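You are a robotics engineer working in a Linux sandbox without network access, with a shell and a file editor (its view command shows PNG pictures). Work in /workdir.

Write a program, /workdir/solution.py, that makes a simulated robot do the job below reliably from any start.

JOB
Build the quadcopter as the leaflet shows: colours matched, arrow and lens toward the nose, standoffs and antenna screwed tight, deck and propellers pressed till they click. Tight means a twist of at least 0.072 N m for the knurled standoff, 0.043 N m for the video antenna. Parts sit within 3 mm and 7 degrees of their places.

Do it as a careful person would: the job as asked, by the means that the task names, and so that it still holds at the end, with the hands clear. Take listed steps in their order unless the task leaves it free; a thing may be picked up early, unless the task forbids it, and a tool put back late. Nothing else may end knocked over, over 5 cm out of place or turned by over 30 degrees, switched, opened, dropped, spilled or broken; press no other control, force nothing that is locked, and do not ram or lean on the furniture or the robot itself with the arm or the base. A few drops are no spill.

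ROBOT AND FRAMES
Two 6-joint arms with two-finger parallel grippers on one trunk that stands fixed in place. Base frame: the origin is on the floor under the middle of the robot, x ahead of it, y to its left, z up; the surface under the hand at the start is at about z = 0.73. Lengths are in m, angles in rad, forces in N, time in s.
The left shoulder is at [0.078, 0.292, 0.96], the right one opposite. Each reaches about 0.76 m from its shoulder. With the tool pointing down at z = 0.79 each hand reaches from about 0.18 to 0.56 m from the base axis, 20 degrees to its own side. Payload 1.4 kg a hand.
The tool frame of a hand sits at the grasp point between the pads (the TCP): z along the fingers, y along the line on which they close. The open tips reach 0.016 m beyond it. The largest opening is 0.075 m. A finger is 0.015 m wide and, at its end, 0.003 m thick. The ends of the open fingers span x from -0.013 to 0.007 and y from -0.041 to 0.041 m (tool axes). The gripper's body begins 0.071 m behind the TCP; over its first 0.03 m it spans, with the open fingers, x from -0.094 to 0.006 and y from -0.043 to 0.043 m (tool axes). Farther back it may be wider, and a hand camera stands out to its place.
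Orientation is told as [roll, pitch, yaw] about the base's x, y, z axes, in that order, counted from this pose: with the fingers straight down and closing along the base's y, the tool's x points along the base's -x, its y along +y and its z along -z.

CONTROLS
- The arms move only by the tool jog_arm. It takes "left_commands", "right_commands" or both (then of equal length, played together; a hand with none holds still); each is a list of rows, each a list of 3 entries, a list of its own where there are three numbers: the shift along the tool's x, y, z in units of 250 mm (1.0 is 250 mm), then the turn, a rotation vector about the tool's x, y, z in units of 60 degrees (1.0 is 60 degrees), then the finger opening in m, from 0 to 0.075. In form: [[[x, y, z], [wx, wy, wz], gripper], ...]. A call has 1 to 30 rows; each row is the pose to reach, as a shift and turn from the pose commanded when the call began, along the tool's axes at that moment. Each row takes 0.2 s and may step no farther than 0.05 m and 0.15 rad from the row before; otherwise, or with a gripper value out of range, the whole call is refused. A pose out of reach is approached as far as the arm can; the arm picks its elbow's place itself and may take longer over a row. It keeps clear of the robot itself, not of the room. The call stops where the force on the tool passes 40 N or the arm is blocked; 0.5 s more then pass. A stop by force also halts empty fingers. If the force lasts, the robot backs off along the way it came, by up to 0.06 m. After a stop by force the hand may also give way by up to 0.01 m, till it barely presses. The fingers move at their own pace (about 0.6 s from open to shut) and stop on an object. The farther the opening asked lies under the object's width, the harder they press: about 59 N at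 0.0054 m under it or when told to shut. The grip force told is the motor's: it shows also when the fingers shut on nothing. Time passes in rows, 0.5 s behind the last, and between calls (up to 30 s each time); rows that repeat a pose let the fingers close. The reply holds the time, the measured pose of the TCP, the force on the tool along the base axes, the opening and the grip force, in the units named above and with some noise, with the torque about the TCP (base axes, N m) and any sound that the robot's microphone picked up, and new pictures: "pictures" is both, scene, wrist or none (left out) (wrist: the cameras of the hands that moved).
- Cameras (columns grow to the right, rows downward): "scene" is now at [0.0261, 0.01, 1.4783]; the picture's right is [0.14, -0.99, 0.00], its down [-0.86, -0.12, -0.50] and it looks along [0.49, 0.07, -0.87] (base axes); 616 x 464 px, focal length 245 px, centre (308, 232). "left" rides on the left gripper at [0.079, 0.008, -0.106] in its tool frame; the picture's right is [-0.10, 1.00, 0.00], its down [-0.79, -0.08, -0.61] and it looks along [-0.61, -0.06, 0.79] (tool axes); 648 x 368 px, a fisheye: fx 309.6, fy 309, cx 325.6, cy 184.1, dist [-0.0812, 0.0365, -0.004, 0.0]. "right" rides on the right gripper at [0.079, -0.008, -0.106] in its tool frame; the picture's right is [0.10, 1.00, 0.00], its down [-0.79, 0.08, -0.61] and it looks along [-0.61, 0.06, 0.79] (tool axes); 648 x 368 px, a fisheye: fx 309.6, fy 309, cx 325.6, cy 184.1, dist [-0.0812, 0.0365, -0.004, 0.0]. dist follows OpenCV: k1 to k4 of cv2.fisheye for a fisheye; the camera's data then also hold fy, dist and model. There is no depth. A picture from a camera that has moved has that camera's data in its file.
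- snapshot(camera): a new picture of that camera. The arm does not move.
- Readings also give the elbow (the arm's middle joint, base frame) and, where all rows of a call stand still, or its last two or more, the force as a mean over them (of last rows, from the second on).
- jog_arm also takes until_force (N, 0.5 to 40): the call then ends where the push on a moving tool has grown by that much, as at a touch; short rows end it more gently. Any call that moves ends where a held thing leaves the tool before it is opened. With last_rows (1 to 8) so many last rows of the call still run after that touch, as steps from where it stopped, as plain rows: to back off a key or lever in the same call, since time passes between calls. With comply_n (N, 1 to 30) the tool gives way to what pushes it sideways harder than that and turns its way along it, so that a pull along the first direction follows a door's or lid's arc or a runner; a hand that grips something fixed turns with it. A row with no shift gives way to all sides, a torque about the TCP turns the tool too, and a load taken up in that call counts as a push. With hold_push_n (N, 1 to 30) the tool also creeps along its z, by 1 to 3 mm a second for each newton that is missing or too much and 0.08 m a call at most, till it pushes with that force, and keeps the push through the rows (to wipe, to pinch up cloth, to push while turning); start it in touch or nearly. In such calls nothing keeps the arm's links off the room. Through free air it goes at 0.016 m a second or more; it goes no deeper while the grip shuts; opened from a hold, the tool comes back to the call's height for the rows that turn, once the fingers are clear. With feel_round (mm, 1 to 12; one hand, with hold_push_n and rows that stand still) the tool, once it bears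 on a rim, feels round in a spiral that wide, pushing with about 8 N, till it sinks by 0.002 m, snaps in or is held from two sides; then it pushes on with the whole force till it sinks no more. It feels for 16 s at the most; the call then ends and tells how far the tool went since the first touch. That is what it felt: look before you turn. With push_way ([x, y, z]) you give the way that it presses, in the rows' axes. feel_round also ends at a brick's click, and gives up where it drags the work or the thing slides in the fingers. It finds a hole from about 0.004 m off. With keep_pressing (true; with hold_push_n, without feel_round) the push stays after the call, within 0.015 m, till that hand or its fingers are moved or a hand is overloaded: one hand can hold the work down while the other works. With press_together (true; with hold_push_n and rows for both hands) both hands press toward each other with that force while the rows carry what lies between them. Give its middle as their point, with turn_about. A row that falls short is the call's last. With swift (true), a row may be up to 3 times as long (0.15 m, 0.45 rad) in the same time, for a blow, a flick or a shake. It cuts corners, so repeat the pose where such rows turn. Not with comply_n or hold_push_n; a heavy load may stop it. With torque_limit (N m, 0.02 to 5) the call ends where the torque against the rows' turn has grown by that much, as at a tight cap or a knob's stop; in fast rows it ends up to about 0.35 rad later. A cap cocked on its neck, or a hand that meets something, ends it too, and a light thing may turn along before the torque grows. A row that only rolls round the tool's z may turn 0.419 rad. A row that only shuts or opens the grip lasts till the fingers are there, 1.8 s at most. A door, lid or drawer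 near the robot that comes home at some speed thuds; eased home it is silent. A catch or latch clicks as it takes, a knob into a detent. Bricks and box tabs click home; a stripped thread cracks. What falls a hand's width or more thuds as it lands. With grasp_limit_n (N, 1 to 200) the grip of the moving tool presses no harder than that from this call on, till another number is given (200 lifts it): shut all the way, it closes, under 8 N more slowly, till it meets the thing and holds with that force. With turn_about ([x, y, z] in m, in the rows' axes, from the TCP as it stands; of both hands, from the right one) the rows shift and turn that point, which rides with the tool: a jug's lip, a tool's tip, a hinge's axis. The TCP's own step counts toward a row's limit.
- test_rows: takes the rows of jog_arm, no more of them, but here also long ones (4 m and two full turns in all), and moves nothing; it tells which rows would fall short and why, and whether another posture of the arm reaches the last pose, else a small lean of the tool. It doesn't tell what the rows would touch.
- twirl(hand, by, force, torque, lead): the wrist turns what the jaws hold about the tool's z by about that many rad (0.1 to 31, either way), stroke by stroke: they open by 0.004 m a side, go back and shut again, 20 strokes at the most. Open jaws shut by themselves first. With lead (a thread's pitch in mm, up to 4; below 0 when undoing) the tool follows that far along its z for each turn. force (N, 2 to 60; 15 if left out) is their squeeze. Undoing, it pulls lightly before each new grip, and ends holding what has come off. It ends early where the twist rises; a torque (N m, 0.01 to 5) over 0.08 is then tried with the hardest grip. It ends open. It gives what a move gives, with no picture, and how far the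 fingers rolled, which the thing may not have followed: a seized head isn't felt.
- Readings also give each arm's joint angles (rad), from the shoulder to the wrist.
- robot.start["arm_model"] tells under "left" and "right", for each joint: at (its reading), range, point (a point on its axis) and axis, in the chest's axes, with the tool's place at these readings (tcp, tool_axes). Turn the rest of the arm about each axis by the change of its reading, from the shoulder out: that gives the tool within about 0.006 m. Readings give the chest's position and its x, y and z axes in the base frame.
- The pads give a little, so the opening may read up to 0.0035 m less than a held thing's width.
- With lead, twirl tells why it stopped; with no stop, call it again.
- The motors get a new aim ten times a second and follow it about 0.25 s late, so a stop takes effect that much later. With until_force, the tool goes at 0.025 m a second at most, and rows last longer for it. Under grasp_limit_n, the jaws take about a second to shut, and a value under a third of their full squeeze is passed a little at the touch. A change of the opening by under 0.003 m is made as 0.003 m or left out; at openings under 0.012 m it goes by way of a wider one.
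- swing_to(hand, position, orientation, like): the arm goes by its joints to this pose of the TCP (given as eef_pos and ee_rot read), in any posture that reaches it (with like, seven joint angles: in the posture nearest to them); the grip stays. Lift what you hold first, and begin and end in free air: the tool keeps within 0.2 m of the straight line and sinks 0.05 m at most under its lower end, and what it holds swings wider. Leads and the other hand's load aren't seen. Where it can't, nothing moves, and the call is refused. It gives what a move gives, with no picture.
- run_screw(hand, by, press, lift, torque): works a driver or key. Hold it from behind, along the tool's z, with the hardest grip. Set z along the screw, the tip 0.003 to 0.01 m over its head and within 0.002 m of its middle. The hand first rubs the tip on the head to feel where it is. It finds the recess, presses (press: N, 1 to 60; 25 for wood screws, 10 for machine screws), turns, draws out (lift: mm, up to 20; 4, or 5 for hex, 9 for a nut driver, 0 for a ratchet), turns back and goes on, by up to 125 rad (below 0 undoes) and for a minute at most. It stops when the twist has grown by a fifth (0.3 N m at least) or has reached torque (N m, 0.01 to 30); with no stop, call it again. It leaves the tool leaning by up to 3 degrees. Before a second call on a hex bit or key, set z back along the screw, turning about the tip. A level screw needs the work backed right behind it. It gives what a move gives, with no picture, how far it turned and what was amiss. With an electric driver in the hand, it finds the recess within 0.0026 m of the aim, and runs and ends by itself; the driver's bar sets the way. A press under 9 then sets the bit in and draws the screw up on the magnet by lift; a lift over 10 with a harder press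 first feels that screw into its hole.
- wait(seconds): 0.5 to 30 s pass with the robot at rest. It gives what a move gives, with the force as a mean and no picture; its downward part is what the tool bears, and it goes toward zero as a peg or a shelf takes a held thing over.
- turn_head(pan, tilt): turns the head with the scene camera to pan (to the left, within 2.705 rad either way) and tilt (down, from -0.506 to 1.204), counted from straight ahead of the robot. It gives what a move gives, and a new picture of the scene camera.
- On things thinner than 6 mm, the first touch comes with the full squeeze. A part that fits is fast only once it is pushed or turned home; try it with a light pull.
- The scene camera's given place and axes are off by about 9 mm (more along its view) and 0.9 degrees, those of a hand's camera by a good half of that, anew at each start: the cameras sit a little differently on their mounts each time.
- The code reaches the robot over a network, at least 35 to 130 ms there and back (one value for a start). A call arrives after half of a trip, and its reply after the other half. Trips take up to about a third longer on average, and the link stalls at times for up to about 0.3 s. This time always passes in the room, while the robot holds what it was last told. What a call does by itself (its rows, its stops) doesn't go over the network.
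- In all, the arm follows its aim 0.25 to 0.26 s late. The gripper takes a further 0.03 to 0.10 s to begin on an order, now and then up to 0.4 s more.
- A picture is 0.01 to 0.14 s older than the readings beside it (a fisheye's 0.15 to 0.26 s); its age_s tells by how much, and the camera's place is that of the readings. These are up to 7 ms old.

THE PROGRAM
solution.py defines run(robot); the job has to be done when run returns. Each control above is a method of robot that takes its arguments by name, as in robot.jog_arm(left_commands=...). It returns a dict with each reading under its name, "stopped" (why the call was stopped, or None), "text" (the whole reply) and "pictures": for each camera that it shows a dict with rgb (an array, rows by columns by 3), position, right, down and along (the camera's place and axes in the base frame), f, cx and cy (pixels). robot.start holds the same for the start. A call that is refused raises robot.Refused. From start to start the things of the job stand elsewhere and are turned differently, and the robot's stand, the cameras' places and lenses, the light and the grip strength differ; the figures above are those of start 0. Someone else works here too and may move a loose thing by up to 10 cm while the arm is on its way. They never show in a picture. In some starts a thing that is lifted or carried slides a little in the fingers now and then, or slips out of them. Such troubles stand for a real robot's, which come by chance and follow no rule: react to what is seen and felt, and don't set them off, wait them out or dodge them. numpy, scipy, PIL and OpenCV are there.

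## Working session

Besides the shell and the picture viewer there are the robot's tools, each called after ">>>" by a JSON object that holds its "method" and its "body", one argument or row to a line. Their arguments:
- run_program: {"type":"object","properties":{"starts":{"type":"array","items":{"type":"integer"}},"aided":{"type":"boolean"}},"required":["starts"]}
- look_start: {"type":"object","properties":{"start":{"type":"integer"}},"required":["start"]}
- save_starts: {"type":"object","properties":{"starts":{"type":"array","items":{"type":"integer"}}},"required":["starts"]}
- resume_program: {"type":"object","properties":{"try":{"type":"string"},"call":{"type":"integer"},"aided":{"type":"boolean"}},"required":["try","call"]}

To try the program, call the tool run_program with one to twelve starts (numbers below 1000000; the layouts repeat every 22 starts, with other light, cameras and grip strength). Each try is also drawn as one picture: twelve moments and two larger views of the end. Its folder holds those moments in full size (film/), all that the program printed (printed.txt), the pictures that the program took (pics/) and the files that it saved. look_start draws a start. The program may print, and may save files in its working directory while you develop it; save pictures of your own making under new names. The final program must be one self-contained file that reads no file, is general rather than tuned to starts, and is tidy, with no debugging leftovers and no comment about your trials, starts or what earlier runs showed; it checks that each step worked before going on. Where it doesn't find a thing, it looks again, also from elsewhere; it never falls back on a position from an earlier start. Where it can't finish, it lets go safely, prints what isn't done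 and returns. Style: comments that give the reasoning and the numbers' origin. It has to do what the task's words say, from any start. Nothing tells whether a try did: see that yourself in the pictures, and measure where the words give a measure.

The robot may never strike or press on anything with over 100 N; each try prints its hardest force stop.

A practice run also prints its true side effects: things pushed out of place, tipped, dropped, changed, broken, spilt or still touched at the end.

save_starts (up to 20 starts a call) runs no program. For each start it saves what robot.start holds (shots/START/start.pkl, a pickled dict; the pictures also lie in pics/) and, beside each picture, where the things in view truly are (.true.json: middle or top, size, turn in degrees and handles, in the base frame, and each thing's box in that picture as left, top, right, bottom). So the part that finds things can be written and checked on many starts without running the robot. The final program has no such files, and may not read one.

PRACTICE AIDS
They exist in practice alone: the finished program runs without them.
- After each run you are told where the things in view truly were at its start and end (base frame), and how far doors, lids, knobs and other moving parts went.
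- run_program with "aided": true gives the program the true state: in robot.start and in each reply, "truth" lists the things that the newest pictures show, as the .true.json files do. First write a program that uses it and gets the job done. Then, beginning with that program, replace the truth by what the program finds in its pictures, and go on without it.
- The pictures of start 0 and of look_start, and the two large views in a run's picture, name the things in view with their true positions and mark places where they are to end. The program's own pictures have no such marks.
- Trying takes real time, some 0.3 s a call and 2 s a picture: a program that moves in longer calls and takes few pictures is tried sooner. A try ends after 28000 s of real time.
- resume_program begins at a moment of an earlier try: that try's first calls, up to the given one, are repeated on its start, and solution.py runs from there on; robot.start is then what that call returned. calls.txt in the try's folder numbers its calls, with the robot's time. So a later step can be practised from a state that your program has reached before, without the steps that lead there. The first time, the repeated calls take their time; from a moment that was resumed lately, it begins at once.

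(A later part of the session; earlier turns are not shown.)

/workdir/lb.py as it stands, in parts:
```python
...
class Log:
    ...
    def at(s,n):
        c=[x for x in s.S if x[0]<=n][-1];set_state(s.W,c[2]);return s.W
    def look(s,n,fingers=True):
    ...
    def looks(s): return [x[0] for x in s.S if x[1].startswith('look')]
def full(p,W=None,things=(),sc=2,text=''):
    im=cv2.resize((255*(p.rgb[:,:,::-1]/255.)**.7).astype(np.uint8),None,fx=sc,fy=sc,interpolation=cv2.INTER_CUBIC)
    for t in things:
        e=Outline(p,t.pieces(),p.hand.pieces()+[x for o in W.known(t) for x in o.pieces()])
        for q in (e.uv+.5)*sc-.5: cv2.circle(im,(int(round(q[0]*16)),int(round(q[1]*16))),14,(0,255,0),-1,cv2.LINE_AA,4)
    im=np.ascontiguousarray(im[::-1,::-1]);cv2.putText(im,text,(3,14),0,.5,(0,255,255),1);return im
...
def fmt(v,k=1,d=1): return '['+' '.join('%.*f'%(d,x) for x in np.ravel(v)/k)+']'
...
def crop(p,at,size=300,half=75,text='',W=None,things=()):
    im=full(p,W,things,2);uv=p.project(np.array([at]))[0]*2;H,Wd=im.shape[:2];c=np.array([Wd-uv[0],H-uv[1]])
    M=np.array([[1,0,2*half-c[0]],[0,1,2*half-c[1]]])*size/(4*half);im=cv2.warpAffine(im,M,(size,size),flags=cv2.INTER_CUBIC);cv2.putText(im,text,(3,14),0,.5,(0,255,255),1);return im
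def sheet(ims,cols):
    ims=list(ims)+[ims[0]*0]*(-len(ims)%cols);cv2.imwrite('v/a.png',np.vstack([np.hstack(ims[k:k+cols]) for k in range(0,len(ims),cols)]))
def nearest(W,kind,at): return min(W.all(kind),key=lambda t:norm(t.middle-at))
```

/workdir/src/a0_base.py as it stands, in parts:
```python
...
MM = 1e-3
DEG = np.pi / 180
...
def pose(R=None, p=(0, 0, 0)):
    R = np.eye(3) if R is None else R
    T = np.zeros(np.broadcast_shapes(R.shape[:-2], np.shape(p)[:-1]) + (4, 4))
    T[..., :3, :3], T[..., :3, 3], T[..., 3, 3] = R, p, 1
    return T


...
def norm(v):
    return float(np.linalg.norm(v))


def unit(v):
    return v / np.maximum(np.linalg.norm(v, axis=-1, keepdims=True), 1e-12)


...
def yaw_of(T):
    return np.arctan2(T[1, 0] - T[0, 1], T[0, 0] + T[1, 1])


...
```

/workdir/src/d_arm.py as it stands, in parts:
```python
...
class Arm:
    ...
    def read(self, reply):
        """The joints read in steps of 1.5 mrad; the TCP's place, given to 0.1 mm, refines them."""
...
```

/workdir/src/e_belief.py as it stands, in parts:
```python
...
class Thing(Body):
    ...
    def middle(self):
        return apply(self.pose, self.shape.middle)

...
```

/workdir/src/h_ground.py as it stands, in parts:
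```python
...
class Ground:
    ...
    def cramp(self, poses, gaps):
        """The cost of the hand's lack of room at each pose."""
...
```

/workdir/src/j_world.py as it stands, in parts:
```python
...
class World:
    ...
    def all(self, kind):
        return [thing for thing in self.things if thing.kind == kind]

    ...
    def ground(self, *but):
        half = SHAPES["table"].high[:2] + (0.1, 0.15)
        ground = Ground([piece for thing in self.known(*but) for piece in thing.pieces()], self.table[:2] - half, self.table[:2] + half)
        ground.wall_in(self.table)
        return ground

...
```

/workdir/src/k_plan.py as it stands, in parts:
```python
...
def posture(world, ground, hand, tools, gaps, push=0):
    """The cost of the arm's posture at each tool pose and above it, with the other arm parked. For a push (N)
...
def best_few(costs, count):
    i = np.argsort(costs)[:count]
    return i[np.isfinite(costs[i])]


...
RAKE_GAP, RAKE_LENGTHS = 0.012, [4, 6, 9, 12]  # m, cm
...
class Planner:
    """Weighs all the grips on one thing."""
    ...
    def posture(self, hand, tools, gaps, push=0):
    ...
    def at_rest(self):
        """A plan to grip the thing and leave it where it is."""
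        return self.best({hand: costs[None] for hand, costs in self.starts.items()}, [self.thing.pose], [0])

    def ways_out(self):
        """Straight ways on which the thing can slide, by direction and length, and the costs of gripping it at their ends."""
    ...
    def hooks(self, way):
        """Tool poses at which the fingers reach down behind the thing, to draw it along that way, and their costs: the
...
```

```bash
cd /workdir && ./lq 020_111 180 215 150; echo ...; ./lq 020_111 440 530 150
```

```text
181 fit clamp plate q0.77 n248 [-0.4 -0.3 -0.4][-0.4 -0.4 -0.2]
181 fit frame q0.65 n355 [-1.0 0.3 -0.3][-0.1 -0.2 -0.1]
181 off seat [0.8 0.9 31.3][-0.0 0.4 -0.1]
183 at [0.5 -0.1 5.1] F [0.3 -0.2 1.0]
184 at [0.8 -0.1 0.1] F [-0.5 0.3 3.0]
184 lowered True
189 fit frame q0.64 n383 SHIFT [1.8 0.1 0.6][-0.1 -0.0 0.1]
189 frame at [368.9 -62.2 729.9] 0.4
189 fit clamp plate q0.88 n175 [0.0 0.3 -0.1][0.3 0.1 0.2]
189 sits True [0.5 -0.3 0.1][0.3 -0.3 0.0]
189 fit clamp plate q0.86 n177 [0.5 -0.1 0.4][0.1 -0.3 0.1]
189 STEP standoff cpu 61
189 plan standoff [210 -190 736] left lean 15 cost 34.3 to None [435 263 736] pad [-4.6 -6.1 18.0] w 36
193 fit standoff q0.85 n56 [0.6 0.7 0.3][-0.1 0.1 0.3]
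195 descended 1 [0.8 0.9 0.5] F [0.7 1.2 0.6]
197 TROUBLE the fingers missed the standoff
197 STEP standoff cpu 64
198 look_at [210 -190 736]
209 missing []
209 plan standoff [209 -190 736] right lean 15 cost 35.4 to None [327 47 736] pad [0.0 -6.1 18.0] w 36
212 fit standoff q0.80 n58 [0.1 0.1 0.1][0.1 0.0 -0.4]
214 descended 1 [0.5 -1.1 -0.5] F [0.5 -0.2 1.5]
215 gripped, gap 35.2 of 36.0
...
440 leant 10 F [0.8 -0.1 11.8] moved [-1.4 0.2 -1.1]
441 STOP stopped in row 10 (right hand): the torque grew by the amount asked; the commanded pose is now the measured one
441 pushed 10 F [1.7 1.7 0.5] M [0.00 -0.05 0.01] miss [0.9 -1.4 -0.2][-0.6 -0.1 8.8] gap 10.4 turned 25.5
444 STEP standoff cpu 95
444 plan standoff [198 -247 736] right lean 22 cost 24.3 to None [367 145 736] pad [-3.3 -3.3 19.3] w 12
448 fit standoff q0.76 n72 [-0.2 0.4 -0.1][-0.0 -0.1 0.0]
450 descended 1 [-1.9 -1.7 -0.2] F [0.0 -0.5 0.8]
451 gripped, gap 10.9 of 12.0
456 fit standoff q0.61 n71 [-0.3 -0.4 0.1][0.1 -1.5 -0.3]
458 descended 1 [0.5 0.7 1.5] F [0.4 -0.5 1.9]
462 fit standoff q0.86 n72 [2.3 -0.7 1.2][-0.1 0.0 0.3]
462 plan standoff [353 151 736] right lean 37 cost 16.6 to None [350 260 730] pad [-3.3 -3.3 14.1] w 12
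464 fit standoff q0.83 n58 SHIFT [-1.8 -0.2 -1.3][0.4 -0.0 -0.5]
468 descended 3 [3.1 -0.4 3.5] F [-1.9 1.1 4.2]
468 TROUBLE a finger met something at the standoff
468 STEP standoff cpu 100
469 plan standoff [351 151 736] right lean 37 cost 17.1 to None [350 260 730] pad [-3.3 -3.3 21.8] w 12
471 fit standoff q0.84 n64 [-0.2 -0.5 -0.1][-0.0 -0.0 0.1]
476 descended 3 [2.2 0.2 3.4] F [-1.2 -5.9 4.1]
476 TROUBLE a finger met something at the standoff
476 STEP standoff cpu 101
477 plan standoff [351 152 736] right lean 37 cost 21.0 to None [350 260 730] pad [-3.3 -3.3 21.8] w 12
479 fit standoff q0.82 n64 [0.6 0.1 0.3][0.0 0.1 -0.0]
483 descended 3 [0.6 2.1 3.9] F [-1.4 -2.6 3.9]
483 TROUBLE a finger met something at the standoff
483 STEP standoff cpu 103
484 plan standoff [351 152 736] right lean 38 cost 23.0 to None [350 260 730] pad [-3.3 -3.3 21.8] w 12
486 fit standoff q0.84 n64 SHIFT [1.7 0.7 1.3][-0.1 0.1 0.2]
491 descended 3 [1.3 2.4 3.5] F [-2.7 -1.3 4.7]
491 TROUBLE a finger met something at the standoff
491 STEP standoff cpu 106
492 plan standoff [353 150 736] right lean 38 cost 23.6 to None [350 260 730] pad [-3.3 -3.3 24.4] w 12
494 fit standoff q0.76 n65 [-0.4 -0.0 -0.3][-0.1 0.0 0.2]
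498 descended 3 [2.8 0.8 3.1] F [-1.5 -4.3 4.7]
498 TROUBLE a finger met something at the standoff
498 STEP standoff cpu 107
499 plan standoff [353 151 736] left lean 0 cost 19.9 to None [425 263 736] pad [-3.3 -3.3 16.7] w 12
504 fit standoff q0.85 n64 [0.4 0.0 0.1][0.0 -0.1 -0.1]
506 descended 1 [1.1 -0.1 0.8] F [1.2 1.0 1.1]
507 gripped, gap 10.5 of 12.0
511 fit standoff q0.58 n58 [-0.4 0.1 -0.1][-0.1 -0.1 0.4]
513 descended 1 [-0.4 -0.2 2.0] F [-1.2 0.1 2.2]
518 fit standoff q0.81 n65 [-0.1 -0.2 -0.0][-0.0 -0.0 -0.3]
518 plan standoff [429 280 736] left lean 38 cost 11.7 to None [420 280 730] pad [-3.3 -3.3 16.7] w 12
521 fit standoff q0.84 n58 [-0.5 0.1 -0.3][0.2 -0.1 -0.3]
524 descended 2 [0.5 0.3 -1.6] F [-1.0 -0.5 0.8]
525 gripped, gap 10.9 of 12.0
528 fit standoff q0.57 n57 [0.1 0.0 0.0][0.7 0.1 -1.2]
530 descended 1 [-1.3 -0.2 2.3] F [-1.4 1.4 3.3]
```

```bash
cd /workdir && ./lq 020_111 530 720 150 | grep -v " fit "; cat > e1.py <<'EOF'
exec(open('lb.py').read())
L=Log('020_111')
ims=[]
for n in (464,471,479,486,494,504):
    W,h,p=L.look(n)
    t=nearest(W,'standoff',np.array([.352,.151,.736]))
    ims.append(crop(p,t.middle,400,90,str(n),W,[t]))
    print(n,fmt(t.middle,MM),fmt(t.pose[:3,2],1,2),fmt(h.pose[:3,3],MM))
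sheet(ims,3)
EOF
./py e1.py
```

```text
530 descended 1 [-1.3 -0.2 2.3] F [-1.4 1.4 3.3]
535 plan standoff [420 280 748] left lean 0 cost 2.7 to 9 [345 -37 754] pad [-0.7 1.3 30.3] w 12
540 descended 1 [0.6 1.2 -0.0] F [0.2 0.6 0.9]
541 gripped, gap 10.4 of 12.0
545 off seat [1.1 2.3 28.7][-0.6 -0.7 -0.2]
547 at [0.4 0.6 6.1] F [-0.7 1.4 3.2]
551 at [1.5 -1.7 6.2] F [1.1 -1.9 3.7]
553 off seat [1.9 -0.9 12.6][-0.1 -0.4 0.5]
555 at [0.9 -1.0 6.0] F [0.2 -1.8 4.8]
558 at [-0.4 0.3 4.2] F [-0.4 -0.6 0.7]
559 at [-0.3 1.2 2.1] F [-3.1 2.3 1.8]
559 lowered True
564 frame at [369.0 -60.8 730.1] 0.9
564 sits True [-0.3 0.2 2.5][-0.0 -0.4 0.3]
567 frame at [368.8 -61.0 730.1] 1.0
570 pushed 4 F [-0.3 1.5 3.1] M [0.00 -0.01 0.03] miss [-0.9 -0.5 -1.7][0.2 -0.0 0.4] gap 11.1 turned 0.0
575 frame at [370.0 -60.1 730.1] 1.5
578 pushed 4 F [2.7 -3.3 2.9] M [-0.06 0.08 0.00] miss [-0.5 -0.3 -1.4][-0.2 0.3 0.3] gap 10.9 turned 3.6
583 pushed 4 F [1.7 -2.3 2.5] M [0.01 -0.02 0.00] miss [-1.1 -0.6 -1.9][-0.2 0.2 0.2] gap 10.9 turned 7.3
588 frame at [370.3 -59.5 730.1] 1.6
590 pushed 4 F [-0.2 -0.4 1.9] M [-0.04 -0.02 0.03] miss [-1.7 -0.8 -1.7][-0.1 0.4 0.2] gap 11.1 turned 10.9
595 pushed 4 F [0.9 -1.1 4.3] M [0.02 0.00 0.01] miss [-0.9 -0.2 -2.3][-0.2 0.3 0.4] gap 11.1 turned 14.6
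600 frame at [370.2 -59.5 730.1] 1.5
603 pushed 4 F [0.9 0.4 0.0] M [-0.01 -0.04 0.04] miss [-2.3 -0.4 -2.1][0.0 0.3 -0.1] gap 11.1 turned 18.2
609 pushed 4 F [1.2 -1.5 3.1] M [-0.01 0.03 0.02] miss [-2.1 -0.9 -2.2][-0.1 0.4 0.0] gap 10.9 turned 21.9
614 frame at [370.3 -59.2 730.1] 1.5
616 leant 10 F [-2.0 0.4 10.9] moved [-2.3 1.2 -2.6]
617 STOP stopped in row 8 (left hand): the torque grew by the amount asked; the commanded pose is now the measured one
617 pushed 10 F [1.8 -1.8 0.9] M [0.04 0.01 -0.02] miss [-0.8 -1.0 -0.6][-0.3 0.3 11.7] gap 10.5 turned 25.5
620 STEP standoff cpu 121
620 plan standoff [502 -447 736] right lean 15 cost 24.5 to None [327 47 736] pad [0.0 -5.0 18.0] w 36
626 descended 1 [0.9 1.5 0.4] F [-0.8 -0.5 -0.2]
627 gripped, gap 35.0 of 36.0
635 descended 1 [0.0 -2.4 2.1] F [-0.9 -1.8 2.4]
640 plan standoff [341 57 736] left lean 37 cost 13.7 to None [450 140 730] pad [-3.3 -3.3 16.7] w 12
647 descended 1 [0.9 -0.5 0.3] F [-0.2 0.8 0.4]
648 gripped, gap 10.7 of 12.0
653 descended 1 [1.6 -0.9 1.7] F [0.0 0.7 0.5]
658 plan standoff [453 139 748] left lean 0 cost 3.7 to 0 [395 -83 754] pad [0.8 1.3 30.3] w 12
663 descended 1 [-0.4 0.2 0.3] F [1.3 0.2 0.9]
664 gripped, gap 10.5 of 12.0
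669 off seat [0.2 0.7 26.8][1.3 -0.4 0.6]
671 at [-1.6 0.6 7.2] F [0.4 -0.1 3.2]
674 at [-0.8 1.8 7.2] F [0.4 -1.5 3.7]
676 off seat [-3.5 0.9 16.4][-0.5 0.9 0.8]
678 at [0.7 -0.7 7.6] F [-2.1 1.3 2.4]
681 at [2.7 -1.5 7.9] F [2.0 -2.2 5.3]
684 at [-0.6 0.1 7.8] F [-1.2 2.2 3.2]
686 off seat [0.1 2.8 16.0][0.1 0.1 1.0]
689 at [-0.6 1.2 7.5] F [-0.8 0.9 4.9]
692 at [1.1 -0.2 7.4] F [2.1 -0.4 5.5]
695 at [1.1 -0.9 7.7] F [2.9 -2.0 5.4]
697 off seat [0.4 2.0 12.5][-0.1 -0.0 0.1]
699 at [-0.8 0.6 7.5] F [0.0 1.1 4.1]
699 TROUBLE the standoff doesn't go on
699 STEP power board cpu 131
705 descended 1 [-0.5 0.2 2.9] F [0.3 -0.5 4.1]
710 plan power board [481 -91 734] right lean 15 cost 4.0 to 1 [370 -60 754] pad [-0.0 0.0 11.2] w 36
715 descended 1 [-2.0 -1.1 -1.9] F [-0.1 0.2 0.1]
716 gripped, gap 35.0 of 36.0
720 off seat [1.0 1.5 45.3][0.3 0.1 0.2]
464 [353.0 150.8 735.9] [-0.96 0.26 0.00] [351.6 153.3 795.1]
471 [350.9 151.4 735.9] [-0.97 0.25 0.00] [345.9 153.1 798.7]
479 [350.8 151.7 735.9] [-0.97 0.26 0.00] [341.0 154.5 793.5]
486 [351.1 151.6 735.9] [-0.97 0.26 -0.00] [342.5 153.3 793.6]
494 [353.0 150.5 735.9] [-0.97 0.26 -0.00] [343.1 152.3 795.3]
504 [352.8 150.6 735.9] [-0.96 0.26 -0.00] [351.4 151.7 797.0]
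```

View /workdir/v/a.png

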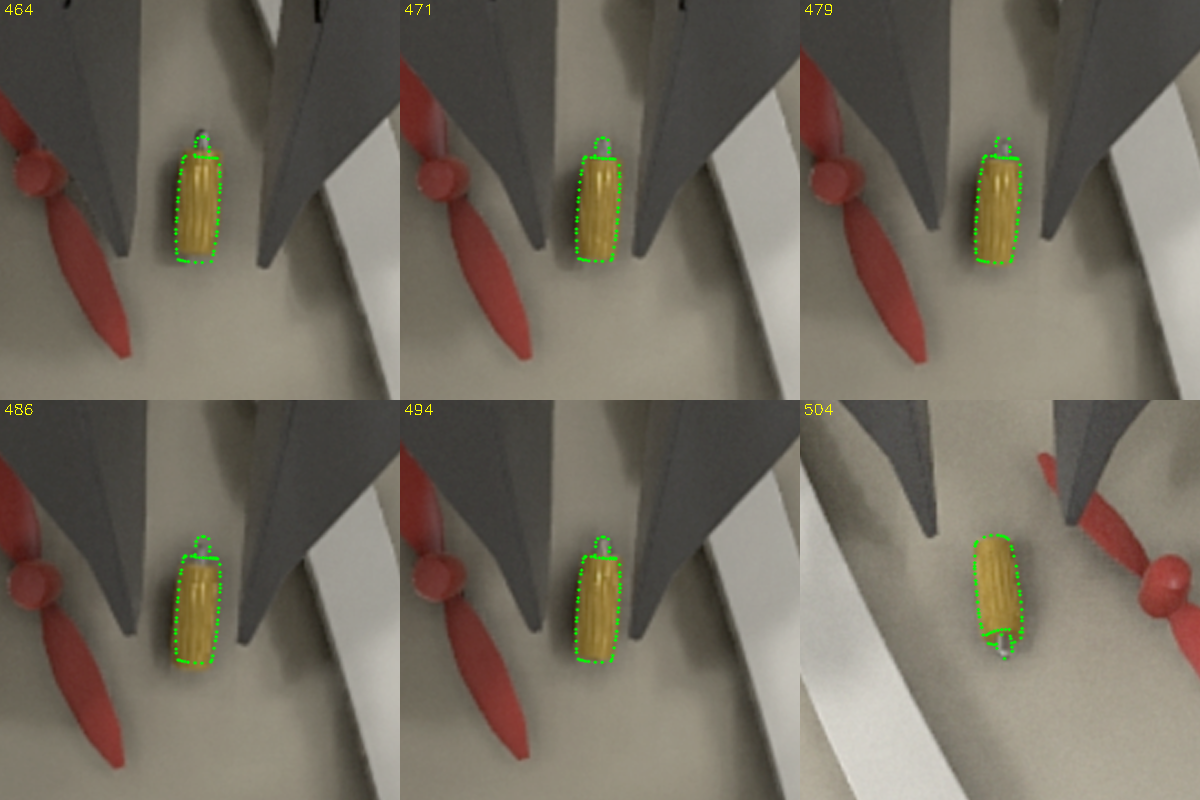

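```bash
cd /workdir && ./lq 020_111 620 700 150 | grep  " fit "; cat > e1.py <<'EOF'
exec(open('lb.py').read())
L=Log('020_111')
ims=[]
for n in [k for k in L.looks() if 620<k<704]:
    W,h,p=L.look(n)
    t=h.held or min((t for t in W.all('standoff') if not t.built),key=lambda t:norm(t.middle-h.pose[:3,3]))
    ims.append(crop(p,t.middle,300,70,str(n),W,[]))
    print(n,fmt(t.middle,MM),fmt(t.pose[:3,2],1,2),fmt(h.pose[:3,3],MM),t.stud)
sheet(ims,4)
EOF
./py e1.py
```

```text
624 fit standoff q0.83 n54 [-0.9 0.8 0.1][0.0 -0.0 0.1]
632 fit standoff q0.73 n63 [0.9 -0.4 0.6][-0.0 0.1 1.6]
640 fit standoff q0.79 n54 [1.0 -0.4 -0.1][0.0 0.0 -0.2]
645 fit standoff q0.86 n58 [0.0 0.6 0.1][-0.1 0.0 0.1]
651 fit standoff q0.61 n56 [-0.5 -0.1 -0.4][0.8 0.2 -1.3]
658 fit standoff q0.80 n73 [0.0 0.9 -0.1][-0.9 -0.0 -0.6]
661 fit standoff q0.76 n55 [0.9 0.3 0.0][0.0 -0.1 -0.9]
669 fit standoff q0.58 n62 [0.9 0.6 0.2][-0.5 -1.1 -0.4]
669 fit frame q0.67 n925 [2.7 0.5 0.4][-0.1 0.1 0.3]
676 fit standoff q0.64 n62 SHIFT [0.4 0.1 -1.1][-0.1 1.1 -1.1]
676 fit frame q0.66 n929 SHIFT [-2.7 -0.8 -0.2][0.0 0.1 -0.3]
686 fit standoff q0.57 n62 [-0.0 -0.1 0.4][0.1 -0.0 -0.7]
686 fit frame q0.66 n953 SHIFT [1.5 0.6 -0.1][-0.0 0.0 0.2]
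697 fit standoff q0.54 n62 [0.0 0.0 0.0][0.0 0.0 0.0]
697 fit standoff q0.55 n63 [-0.7 -0.1 1.0][-0.0 -1.7 -0.2]
697 fit standoff q0.45 n53 [0.0 0.0 0.0][0.0 0.0 0.0]
697 fit standoff q0.46 n67 [0.0 0.0 0.0][0.0 0.0 0.0]
697 fit standoff q0.42 n50 [0.0 0.0 0.0][0.0 0.0 0.0]
697 fit standoff q0.29 n70 [0.0 0.0 0.0][0.0 0.0 0.0]
697 fit standoff q0.27 n60 [0.0 0.0 0.0][0.0 0.0 0.0]
697 fit standoff q0.29 n65 [0.0 0.0 0.0][0.0 0.0 0.0]
697 fit frame q0.65 n954 [0.5 -0.2 -0.0][-0.0 0.1 -0.0]
622 [501.8 -447.4 736.0] [-0.98 -0.19 -0.00] [502.8 -438.7 793.3] 0.8698342574823739
630 [343.1 60.9 781.1] [0.71 0.71 0.00] [349.3 54.7 793.8] 1.3418757514846305
638 [340.0 57.6 735.9] [0.71 0.70 -0.00] [347.2 50.7 795.0] 1.3418757514846305
643 [340.9 57.2 735.9] [0.71 0.71 0.00] [346.8 57.8 794.7] 1.5686437480389246
650 [453.5 140.3 794.9] [-0.01 -0.00 1.00] [456.7 152.6 798.7] 1.9911451285132271
656 [451.7 139.1 748.0] [-0.00 -0.00 1.00] [456.3 152.7 796.4] 1.9911451285132271
659 [452.5 139.0 748.0] [0.00 0.00 1.00] [454.4 139.0 814.6] 2.557119046240118
667 [394.2 -83.6 798.4] [-0.00 -0.00 1.00] [394.2 -83.7 820.9] 2.482725465843853
675 [392.4 -81.2 787.3] [0.00 -0.01 1.00] [393.5 -80.0 810.0] 2.482725465843853
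685 [394.4 -80.5 788.3] [0.00 -0.00 1.00] [395.3 -79.5 809.9] 2.482725465843853
696 [394.7 -81.7 784.3] [-0.00 -0.00 1.00] [395.5 -80.7 806.3] 2.482725465843853
701 [338.0 58.6 792.8] [0.01 0.01 1.00] [338.6 57.6 814.8] 2.482725465843853
```

View /workdir/v/a.png

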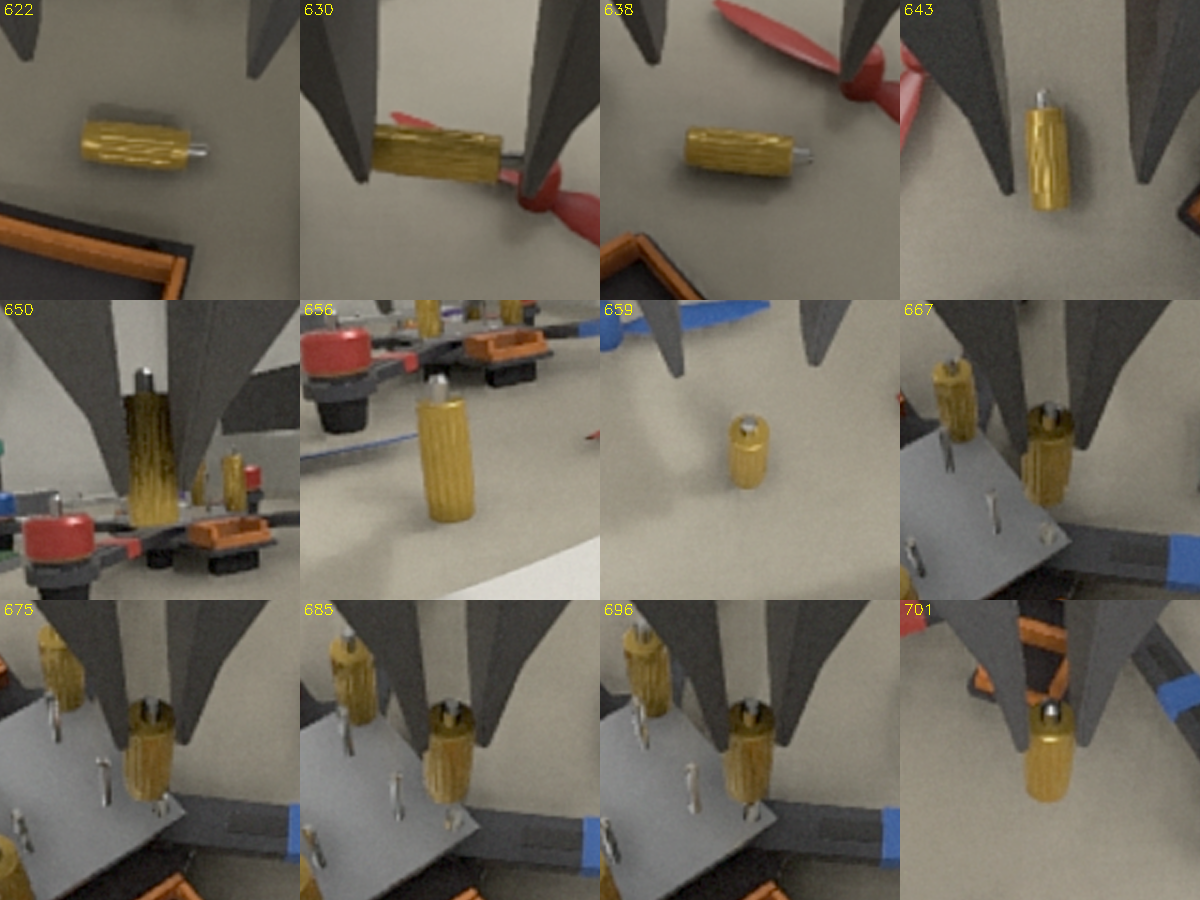

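```bash
cd /workdir && cat hops.py; ./py hops.py 020; ./lq 020_114 560 590 150 | grep -v " fit "
```

```text
import re,glob,sys
out={}
for f in sorted(sum((glob.glob(f'runs/{r}_start*/log.txt') for r in sys.argv[1:]),[])):
    cur=None
    for l in open(f):
        m=re.search(r' plan (.*?) \[',l)
        if m: kind=m[1];cur=None
        m=re.search(r' at \[(.*?)\] lead',l)
        if m:
            if cur is None: cur=[];out.setdefault(kind.split()[-1],[]).append(cur)
            cur.append(m[1].split()[2])
        if 'lowered False' in l: cur.append('F')
        if 'TROUBLE' in l and cur is not None: cur.append('!!');cur=None
        m=re.search(r'sits \w+ \[(.*?)\]',l)
        if m and cur is not None: cur.append('s'+m[1].split()[2]);cur=None
for k,v in out.items(): print(k,' | '.join(' '.join(c) for c in v))
arm 16.6 16.3 16.7 16.4 12.9 3.6 1.0 s0.4 | 16.2 9.5 0.3 s0.2 | 11.1 1.2 s1.8 | 16.0 10.4 0.0 s0.7 | 17.6 10.2 0.8 s1.3 | 15.1 15.0 F 15.0 14.7 F 15.9 12.4 1.8 s0.8 | 11.9 0.1 s0.1 | 16.9 12.4 3.2 1.4 s1.6 | 12.3 4.3 3.8 4.9 F 19.5 11.8 2.7 2.5 s1.4 | 10.9 1.7 s1.6 | 10.3 1.1 s2.0 | 16.8 7.3 1.8 s1.5 | 16.3 16.4 16.0 16.1 16.1 15.9 16.2 15.9 15.8 !! | 12.0 1.6 s1.1 | 15.3 16.8 11.8 1.6 s1.8 | 16.6 11.0 0.6 s0.3 | 15.1 14.0 F 13.1 5.5 0.9 s1.1 | 12.0 1.5 s1.1 | 11.0 1.1 s2.0 | 16.0 15.9 12.5 3.0 1.7 s2.9 | 14.9 7.1 0.6 s0.6
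plate 5.1 0.1 s0.1 | 10.3 9.9 5.3 -0.1 s-0.0 | 5.5 -0.5 s-0.3 | 8.3 0.1 s-0.5 | 9.9 9.7 4.1 0.6 s0.8
standoff 7.4 7.0 7.2 7.2 3.5 3.2 s3.4 | 3.4 3.1 s2.8 | 6.1 6.2 6.0 4.2 2.1 s2.5 | 7.2 7.2 7.6 7.9 7.8 7.5 7.4 7.7 7.5 !! | 6.9 7.0 6.9 6.9 6.6 7.1 6.6 3.0 2.7 s3.1 | 3.4 3.5 s3.7 | 7.3 7.1 7.2 7.3 7.3 7.3 3.1 3.1 s3.3 | 6.7 3.1 2.5 s2.5 | 7.3 7.5 7.4 7.2 7.0 6.9 7.4 7.3 7.4 !! | 2.7 2.5 s2.8 | 6.5 6.6 6.7 2.5 2.3 s2.8 | 7.2 3.2 3.0 s3.1 | 7.1 3.3 3.1 s3.2 | 7.0 7.0 3.2 3.0 s3.3 | 6.7 6.4 6.2 6.5 2.6 2.4 s2.2 | 6.1 6.3 6.0 2.9 2.2 s2.5 | 6.2 2.0 1.8 s2.6 | 5.8 6.6 6.8 2.9 2.8 s3.0 | 2.8 2.7 s2.6 | 2.3 2.1 s2.4
board 18.0 6.6 0.4 s0.5 | 16.0 1.7 s1.0 | 22.6 21.8 18.5 9.5 0.1 s0.3 | 18.6 7.9 -0.2 s-0.3 | 22.0 21.9 16.0 0.0 s0.2
controller 13.4 9.2 -0.1 s-0.1 | 7.4 0.5 s0.6 | 9.4 0.5 s1.0 | 10.0 0.5 s0.3 | 8.6 -0.4 s-0.3
receiver 3.7 1.1 s0.9 | 3.4 0.4 s0.7 | 3.1 0.2 s0.0 | 2.3 0.2 s0.2 | 2.1 -0.4 s-0.4
camera 9.1 4.2 0.2 s0.1 | 8.2 7.9 7.1 7.4 F 7.3 7.8 F 7.0 7.6 F 5.0 4.2 0.2 s0.6 | 8.7 2.5 -0.2 s-0.3 | 3.9 -0.6 s-0.5 | 8.1 5.3 -0.4 s-0.5
antenna 6.7 2.2 2.0 s2.6 | 6.2 6.1 6.2 6.2 6.0 4.1 1.2 s1.5 | 1.8 1.6 s2.1 | 6.6 3.4 2.2 s2.6 | 2.4 2.3 s3.1
deck 5.3 4.7 4.3 F 4.4 4.3 F 3.6 0.2 | 1.9 1.1 | 1.1 0.7 | 6.4 3.7 2.2 2.4 | 4.9 1.9 0.5
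battery 2.1 0.1 s-0.4 | 9.0 -1.1 -1.6 s-0.5 | 9.1 3.1 -0.7 s-0.9 | 3.7 0.0 s-0.6 | 9.2 9.1 3.8 -0.6 s-0.4
propeller 6.6 6.1 F 6.7 6.2 F 0.7 0.3 | 2.7 2.1 | 7.8 4.8 1.7 | 7.8 8.2 3.2 1.8 | 7.3 6.5 1.7 | 6.9 3.2 2.3 | 8.3 3.5 2.4 | 2.5 0.8 | 7.1 7.3 6.1 1.7 | 3.5 2.1 | 2.6 2.1 | 7.8 7.6 6.9 6.8 F 7.1 7.3 F 6.1 0.7 | 3.8 1.7 | 3.6 1.2 | 1.9 0.4 | 9.1 4.5 4.1 | 3.0 1.9 | 7.0 1.8 | 3.1 1.1 | 3.3 2.5
560 pushed 4 F [0.8 -0.6 1.7] M [-0.02 0.01 0.04] miss [-0.8 -0.8 -1.2][-0.2 0.0 0.5] gap 10.6 turned 14.6
565 frame at [442.4 161.5 730.2] -18.7
568 pushed 4 F [-1.7 0.4 2.5] M [-0.04 0.00 -0.02] miss [-1.5 -0.3 -1.1][-0.5 0.0 0.2] gap 10.8 turned 18.2
573 pushed 4 F [2.5 -1.6 1.9] M [0.01 0.02 0.08] miss [-0.6 -0.2 -1.3][-0.6 0.1 0.5] gap 10.8 turned 21.9
578 frame at [442.9 161.8 730.2] -18.7
580 leant 10 F [0.6 0.0 11.4] moved [-1.4 -0.1 -2.1]
581 STOP stopped in row 8 (left hand): the torque grew by the amount asked; the commanded pose is now the measured one
581 pushed 10 F [1.0 -0.7 0.2] M [-0.01 0.03 -0.03] miss [-0.6 -1.7 -0.5][-0.9 0.6 13.7] gap 10.4 turned 25.5
584 STEP standoff cpu 102
584 plan standoff [663 -426 736] left lean 90 cost inf to 0 [458 131 754] pad [0.0 0.0 6.3] w 12
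584 TROUBLE no grip fits the standoff
584 STEP standoff cpu 108
584 plan standoff [663 -426 736] left lean 90 cost inf to 0 [458 131 754] pad [0.0 0.0 6.3] w 12
584 TROUBLE no grip fits the standoff
584 STEP standoff cpu 113
584 plan standoff [663 -426 736] left lean 90 cost inf to 0 [458 131 754] pad [0.0 0.0 6.3] w 12
584 TROUBLE no grip fits the standoff
584 STEP standoff cpu 117
584 plan standoff [663 -426 736] left lean 90 cost inf to 0 [458 131 754] pad [0.0 0.0 6.3] w 12
584 TROUBLE no grip fits the standoff
584 STEP standoff cpu 122
584 plan standoff [663 -426 736] left lean 90 cost inf to 0 [458 131 754] pad [0.0 0.0 6.3] w 12
584 TROUBLE no grip fits the standoff
584 STEP standoff cpu 128
584 plan standoff [663 -426 736] left lean 90 cost inf to 0 [458 131 754] pad [0.0 0.0 6.3] w 12
584 TROUBLE no grip fits the standoff
584 STEP standoff cpu 133
584 plan standoff [663 -426 736] left lean 90 cost inf to 0 [458 131 754] pad [0.0 0.0 6.3] w 12
584 TROUBLE no grip fits the standoff
584 STEP power board cpu 138
584 plan power board [342 54 734] left lean 15 cost 4.1 to 0 [443 162 754] pad [-0.0 0.0 11.2] w 36
590 descended 1 [0.2 -0.1 -1.6] F [-0.1 0.2 0.8]
```

```bash
cd /workdir && cat boot.py; cat > e1.py <<'EOF'
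exec(open('lb.py').read())
L=Log('020_114')
W=L.at(584)
for t in W.things:
    if t.middle[1]<-0.2: print(t.kind,fmt(t.middle,MM,0),fmt(t.pose[:3,2],1,2),'%.0f'%(yaw_of(t.pose)/DEG),t.found)
print(W.table)
t=nearest(W,'standoff',np.array([.663,-.426,.736]))
P=Planner(W,t)
print('rest',P.at_rest().cost)
ways,onward=P.ways_out();print(np.round(onward,1))
for k in best_few(onward.min(axis=1), 16):
    tools, awkward = P.hooks(unit(ways[k, 0]))
    h=W.hands[1]
    cost = awkward + P.posture(h, tools, np.full(len(tools), RAKE_GAP))
    i = best_few(cost, 1000)
    c2 = cost[i] + P.ground.cramp(tools[i], RAKE_GAP)
    print(k,fmt(ways[k,0],MM,0),len(tools),np.isfinite(cost).sum(),np.isfinite(c2).sum(),c2.min(initial=99))
g=W.ground().top
im=cv2.applyColorMap(np.clip(g[::-1,::-1]/3,0,255).astype(np.uint8),cv2.COLORMAP_JET);cv2.imwrite('v/a.png',im)
EOF
./py e1.py; cat t6.py
```

```text
exec(open('dev.py').read())
S9=[44,45,46,47,48,49,57,58,59,60,61,62]
SA=S9+[50,51,52,53,54,55,78,63]
def load(s,run=None,n=16):
    run=run or ('009' if s in S9 else '015')
    C=calls(f'{run}_start{s}');W=World([Arm(n,C[0][2]) for n in('left','right')]);pics=[]
    for name,kw,r,*_ in C[1:]:
        if name=='snapshot':
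            h=W.hands[kw['camera']=='right'];p=Picture(h,r['pictures'][h.name]);p.beside=W.hands[kw['camera']!='right'].pieces();pics.append(p)
            if len(pics)==n: break
        else:
            for h in W.hands: h.arm.read(r);h.stand(h.arm.q,h.arm.gap)
    return W,pics
KEEP=('stud','local','errors','found','quality','built','white','q','gap')
def state(W):
    B=W.belief.bodies
    return W.belief.P.copy(),[{**{k:v for k,v in vars(b).items() if k in KEEP},'_p':B.index(b.parent) if getattr(b,'parent',None) is not None else None} for b in B],W.table,W.site
def set_state(W,st):
    B=W.belief.bodies;W.belief.P=st[0].astype(float);W.table,W.site=st[2:4]
    for b,v in zip(B,st[1]):
        v=dict(v);p=v.pop('_p');vars(b).update(v)
        if hasattr(b,'parent'): b.parent=None if p is None else B[p]
    for h in W.hands: h.correct(0)
def reload(s,pics=True):
    if pics: W,pics=load(s)
    else:
        r=pickle.load(open('shots/0/start.pkl','rb'));W=World([Arm(n,r) for n in('left','right')]);pics=[]
    set_state(W,pickle.load(open(f'v/w{s}.pkl','rb')))
    for p in pics: p.recall();p.develop()
    return W,pics
def rays_at(lens,uv):
    flat=(uv-lens.centre)/lens.f;a=np.linspace(0,1.5,200);off=np.interp(np.linalg.norm(flat,axis=-1),lens.bent(a),a)[...,None]
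    return np.concatenate([unit(flat)*np.sin(off),np.cos(off)],axis=-1)
def pixels(p,pieces,others):
    m=p.covered(pieces);v,u=np.nonzero(cv2.dilate(m,np.ones((5,5),np.uint8)));r=rays_at(p.lens,np.c_[u,v].astype(float))@p.camera[:3,:3].T
    d,pa,n=cast(pieces,p.eye,r);d2=cast(others,p.eye,r)[0];pa=np.where(d<d2,pa,0)
    lab=np.zeros(m.shape,np.uint8);lab[v,u]=pa;k=np.ones((3,3),np.uint8)
    ok=(cv2.erode(lab,k)==cv2.dilate(lab,k))[v,u]&(pa>0)&p.lens.shows(np.c_[u,v])
    return np.c_[pa,n[:,2],p.level[v,u],p.hue[v,u]][ok]
def compare(W,s,least=.66):
    T=truth(s);out=[]
    for t in W.things:
        c=[x for x in T if x[0]==t.kind]
        if not t.found: out.append(t.kind+' MISSING');continue
        txt='%s %.2f'%(t.kind[:3]+t.kind.split()[-1][:1],t.quality)
        if c:
            x=min(c,key=lambda x:norm(apply(x[1],t.shape.middle)-t.middle));d=norm(apply(x[1],t.shape.middle)-t.middle)/MM;n=SYMMETRY.get(t.kind,1)
            a=wrap((yaw_of(t.pose)-yaw_of(x[1]))*n)/n/DEG
            if d>18 or abs(a)>6: txt+=' OFF %.0f/%.0f'%(d,a)
        if t.quality<least or 'OFF' in txt: out.append(txt)
    return ', '.join(out)
def show(W,t,p,size=220,**kw):
    p.recall();e=Outline(p,t.pieces(),p.hand.pieces()+[x for o in W.known(t) for x in o.pieces()]);return overlay(p,e.uv if len(e) else p.project(t.middle[None]),size=size,**kw)
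def topview(W,text='',sc=.62):
    im=np.full((720,1240,3),200,np.uint8);P=lambda p:np.rint(np.stack([(.62-p[...,1])*1000,(.82-p[...,0])*1000],-1)).astype(np.int32)
    h=SHAPES['table'].high;cv2.rectangle(im,tuple(P(W.table+h)),tuple(P(W.table-h)),(255,255,255),-1)
    for a in W.hands: cv2.circle(im,tuple(P(a.arm.base)),470,(170,170,170),1);cv2.circle(im,tuple(P(a.arm.base)),600,(170,170,170),1)
    if W.site is not None:
        for q in P(apply(W.site,FOOTPRINT)): cv2.circle(im,tuple(q),2,(255,0,255),-1)
    for t in sorted(W.known(),key=lambda t:t.middle[2]-(t.kind in FIXED)):
        for hull,pa in zip(t.shape.hulls,t.shape.paint):
            top,_,_,a,b=TONES[pa][:5];l=np.exp(top)*150;c=np.clip([l-l*(a+2*b)/3,l+l*(b-a)/3,l+l*(2*a+b)/3],0,255)
            cv2.fillConvexPoly(im,cv2.convexHull(P(apply(t.pose,hull))),c.tolist())
        if not t.built and t.kind.split()[-1] not in('arm','propeller')+FIXED: cv2.putText(im,t.kind.split()[-1][:4]+' %.0f'%(W.bottom(t)*1000-730),tuple(P(t.middle)+(12,-12)),0,.6,(0,0,255),1,cv2.LINE_AA)
    cv2.putText(im,text,(10,30),0,1,(0,0,0),2);return cv2.resize(im,None,fx=sc,fy=sc,interpolation=cv2.INTER_AREA)
deck [583 -232 736] [0.00 -0.00 1.00] 79 True
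flight controller [356 -328 736] [-0.01 0.00 1.00] 88 True
battery [762 -344 744] [-0.00 -0.00 1.00] 55 True
antenna [623 -322 773] [-0.01 -0.00 1.00] -4 True
standoff [663 -426 736] [-0.35 -0.94 0.00] -155 True
rack [535 -339 735] [0.00 0.00 1.00] 10 True
nose camera [367 -254 741] [0.00 0.00 1.00] 39 True
[0.64 0.08 0.73]
rest inf
[[ inf  inf  inf  inf]
 [45.9 45.5 44.9  inf]
 [42.6 40.5  inf  inf]
 [39.9 36.5 31.6 30.6]
 [38.2 34.1 27.9 27.5]
 [37.9 33.5  inf  inf]
 [20.2 14.5  inf  inf]
 [41.  38.2 13.7 29.7]
 [ inf  inf  inf  inf]
 [ inf  inf  inf  inf]
 [ inf  inf  inf  inf]
 [ inf  inf  inf  inf]
 [ inf  inf  inf  inf]
 [ inf  inf  inf  inf]
 [ inf  inf  inf  inf]
 [ inf  inf  inf  inf]]
7 [-37 15 0] 5095 263 11 4.355938053479788
6 [-28 28 0] 5172 266 8 10.433867427459539
4 [0 40 0] 5693 315 1 24.188963208920075
3 [15 37 0] 5683 277 0 99.0
5 [-15 37 0] 5371 290 4 14.358485550133075
2 [28 28 0] 5738 364 3 18.6893512453643
1 [37 15 0] 5315 317 12 13.113338986868925
exec(open('boot.py').read())
for s in map(int,sys.argv[1:]):
    W,_=reload(s,False);out=[]
    for t in W.known():
        if t.kind in FIXED or t.kind.endswith('arm'): continue
        if .27<min(norm(t.middle[:2]-h.arm.base[:2]) for h in W.hands)<.45 and t.middle[1]-W.table[1]>-.4 and t.kind!='clamp plate': continue
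        P=Planner(W,t);c=P.at_rest().cost
        if c>11:
            r=min(norm(t.middle[:2]-h.arm.base[:2]) for h in W.hands);t0=time.time();p=P.rake()
            o='%s (%.2f %.2f r%.3f wall %.0f) %.0f'%(t.kind.split()[-1],*t.middle[:2],r,(t.middle[1]-W.table[1]+.51)*1000,c)
            if p.hand:
                T=t.pose@p.grip;o+=' -> %s %.0f lean %.0f roll %.0f by %s %.1fs'%(p.hand.name[0],p.cost,np.degrees(np.arccos(-T[2,2])),np.degrees(np.arcsin(T[2,1])),np.round((p.goal-t.pose)[:2,3]*1000),time.time()-t0)
                way=unit((p.goal-t.pose)[:3,3]);sk=apply(T,SKIN[:,:3]+np.outer(SKIN[:,3],(0,RAKE_GAP/2,0)));own=Ground(t.pieces(),t.middle[:2]-.2,t.middle[:2]+.2)
                o+=' tip z %.1f rise'%((sk[:,2].min()-TABLE)/MM)+str([round(float((own.top[own.cells(sk+way*d*MM)]*1e-4+TABLE-sk[:,2]).max()/MM)) for d in (0,2,4,6,10,16)])
            else: o+=' NONE'
            out.append(o)
    print(s,' | '.join(out),flush=True)
```

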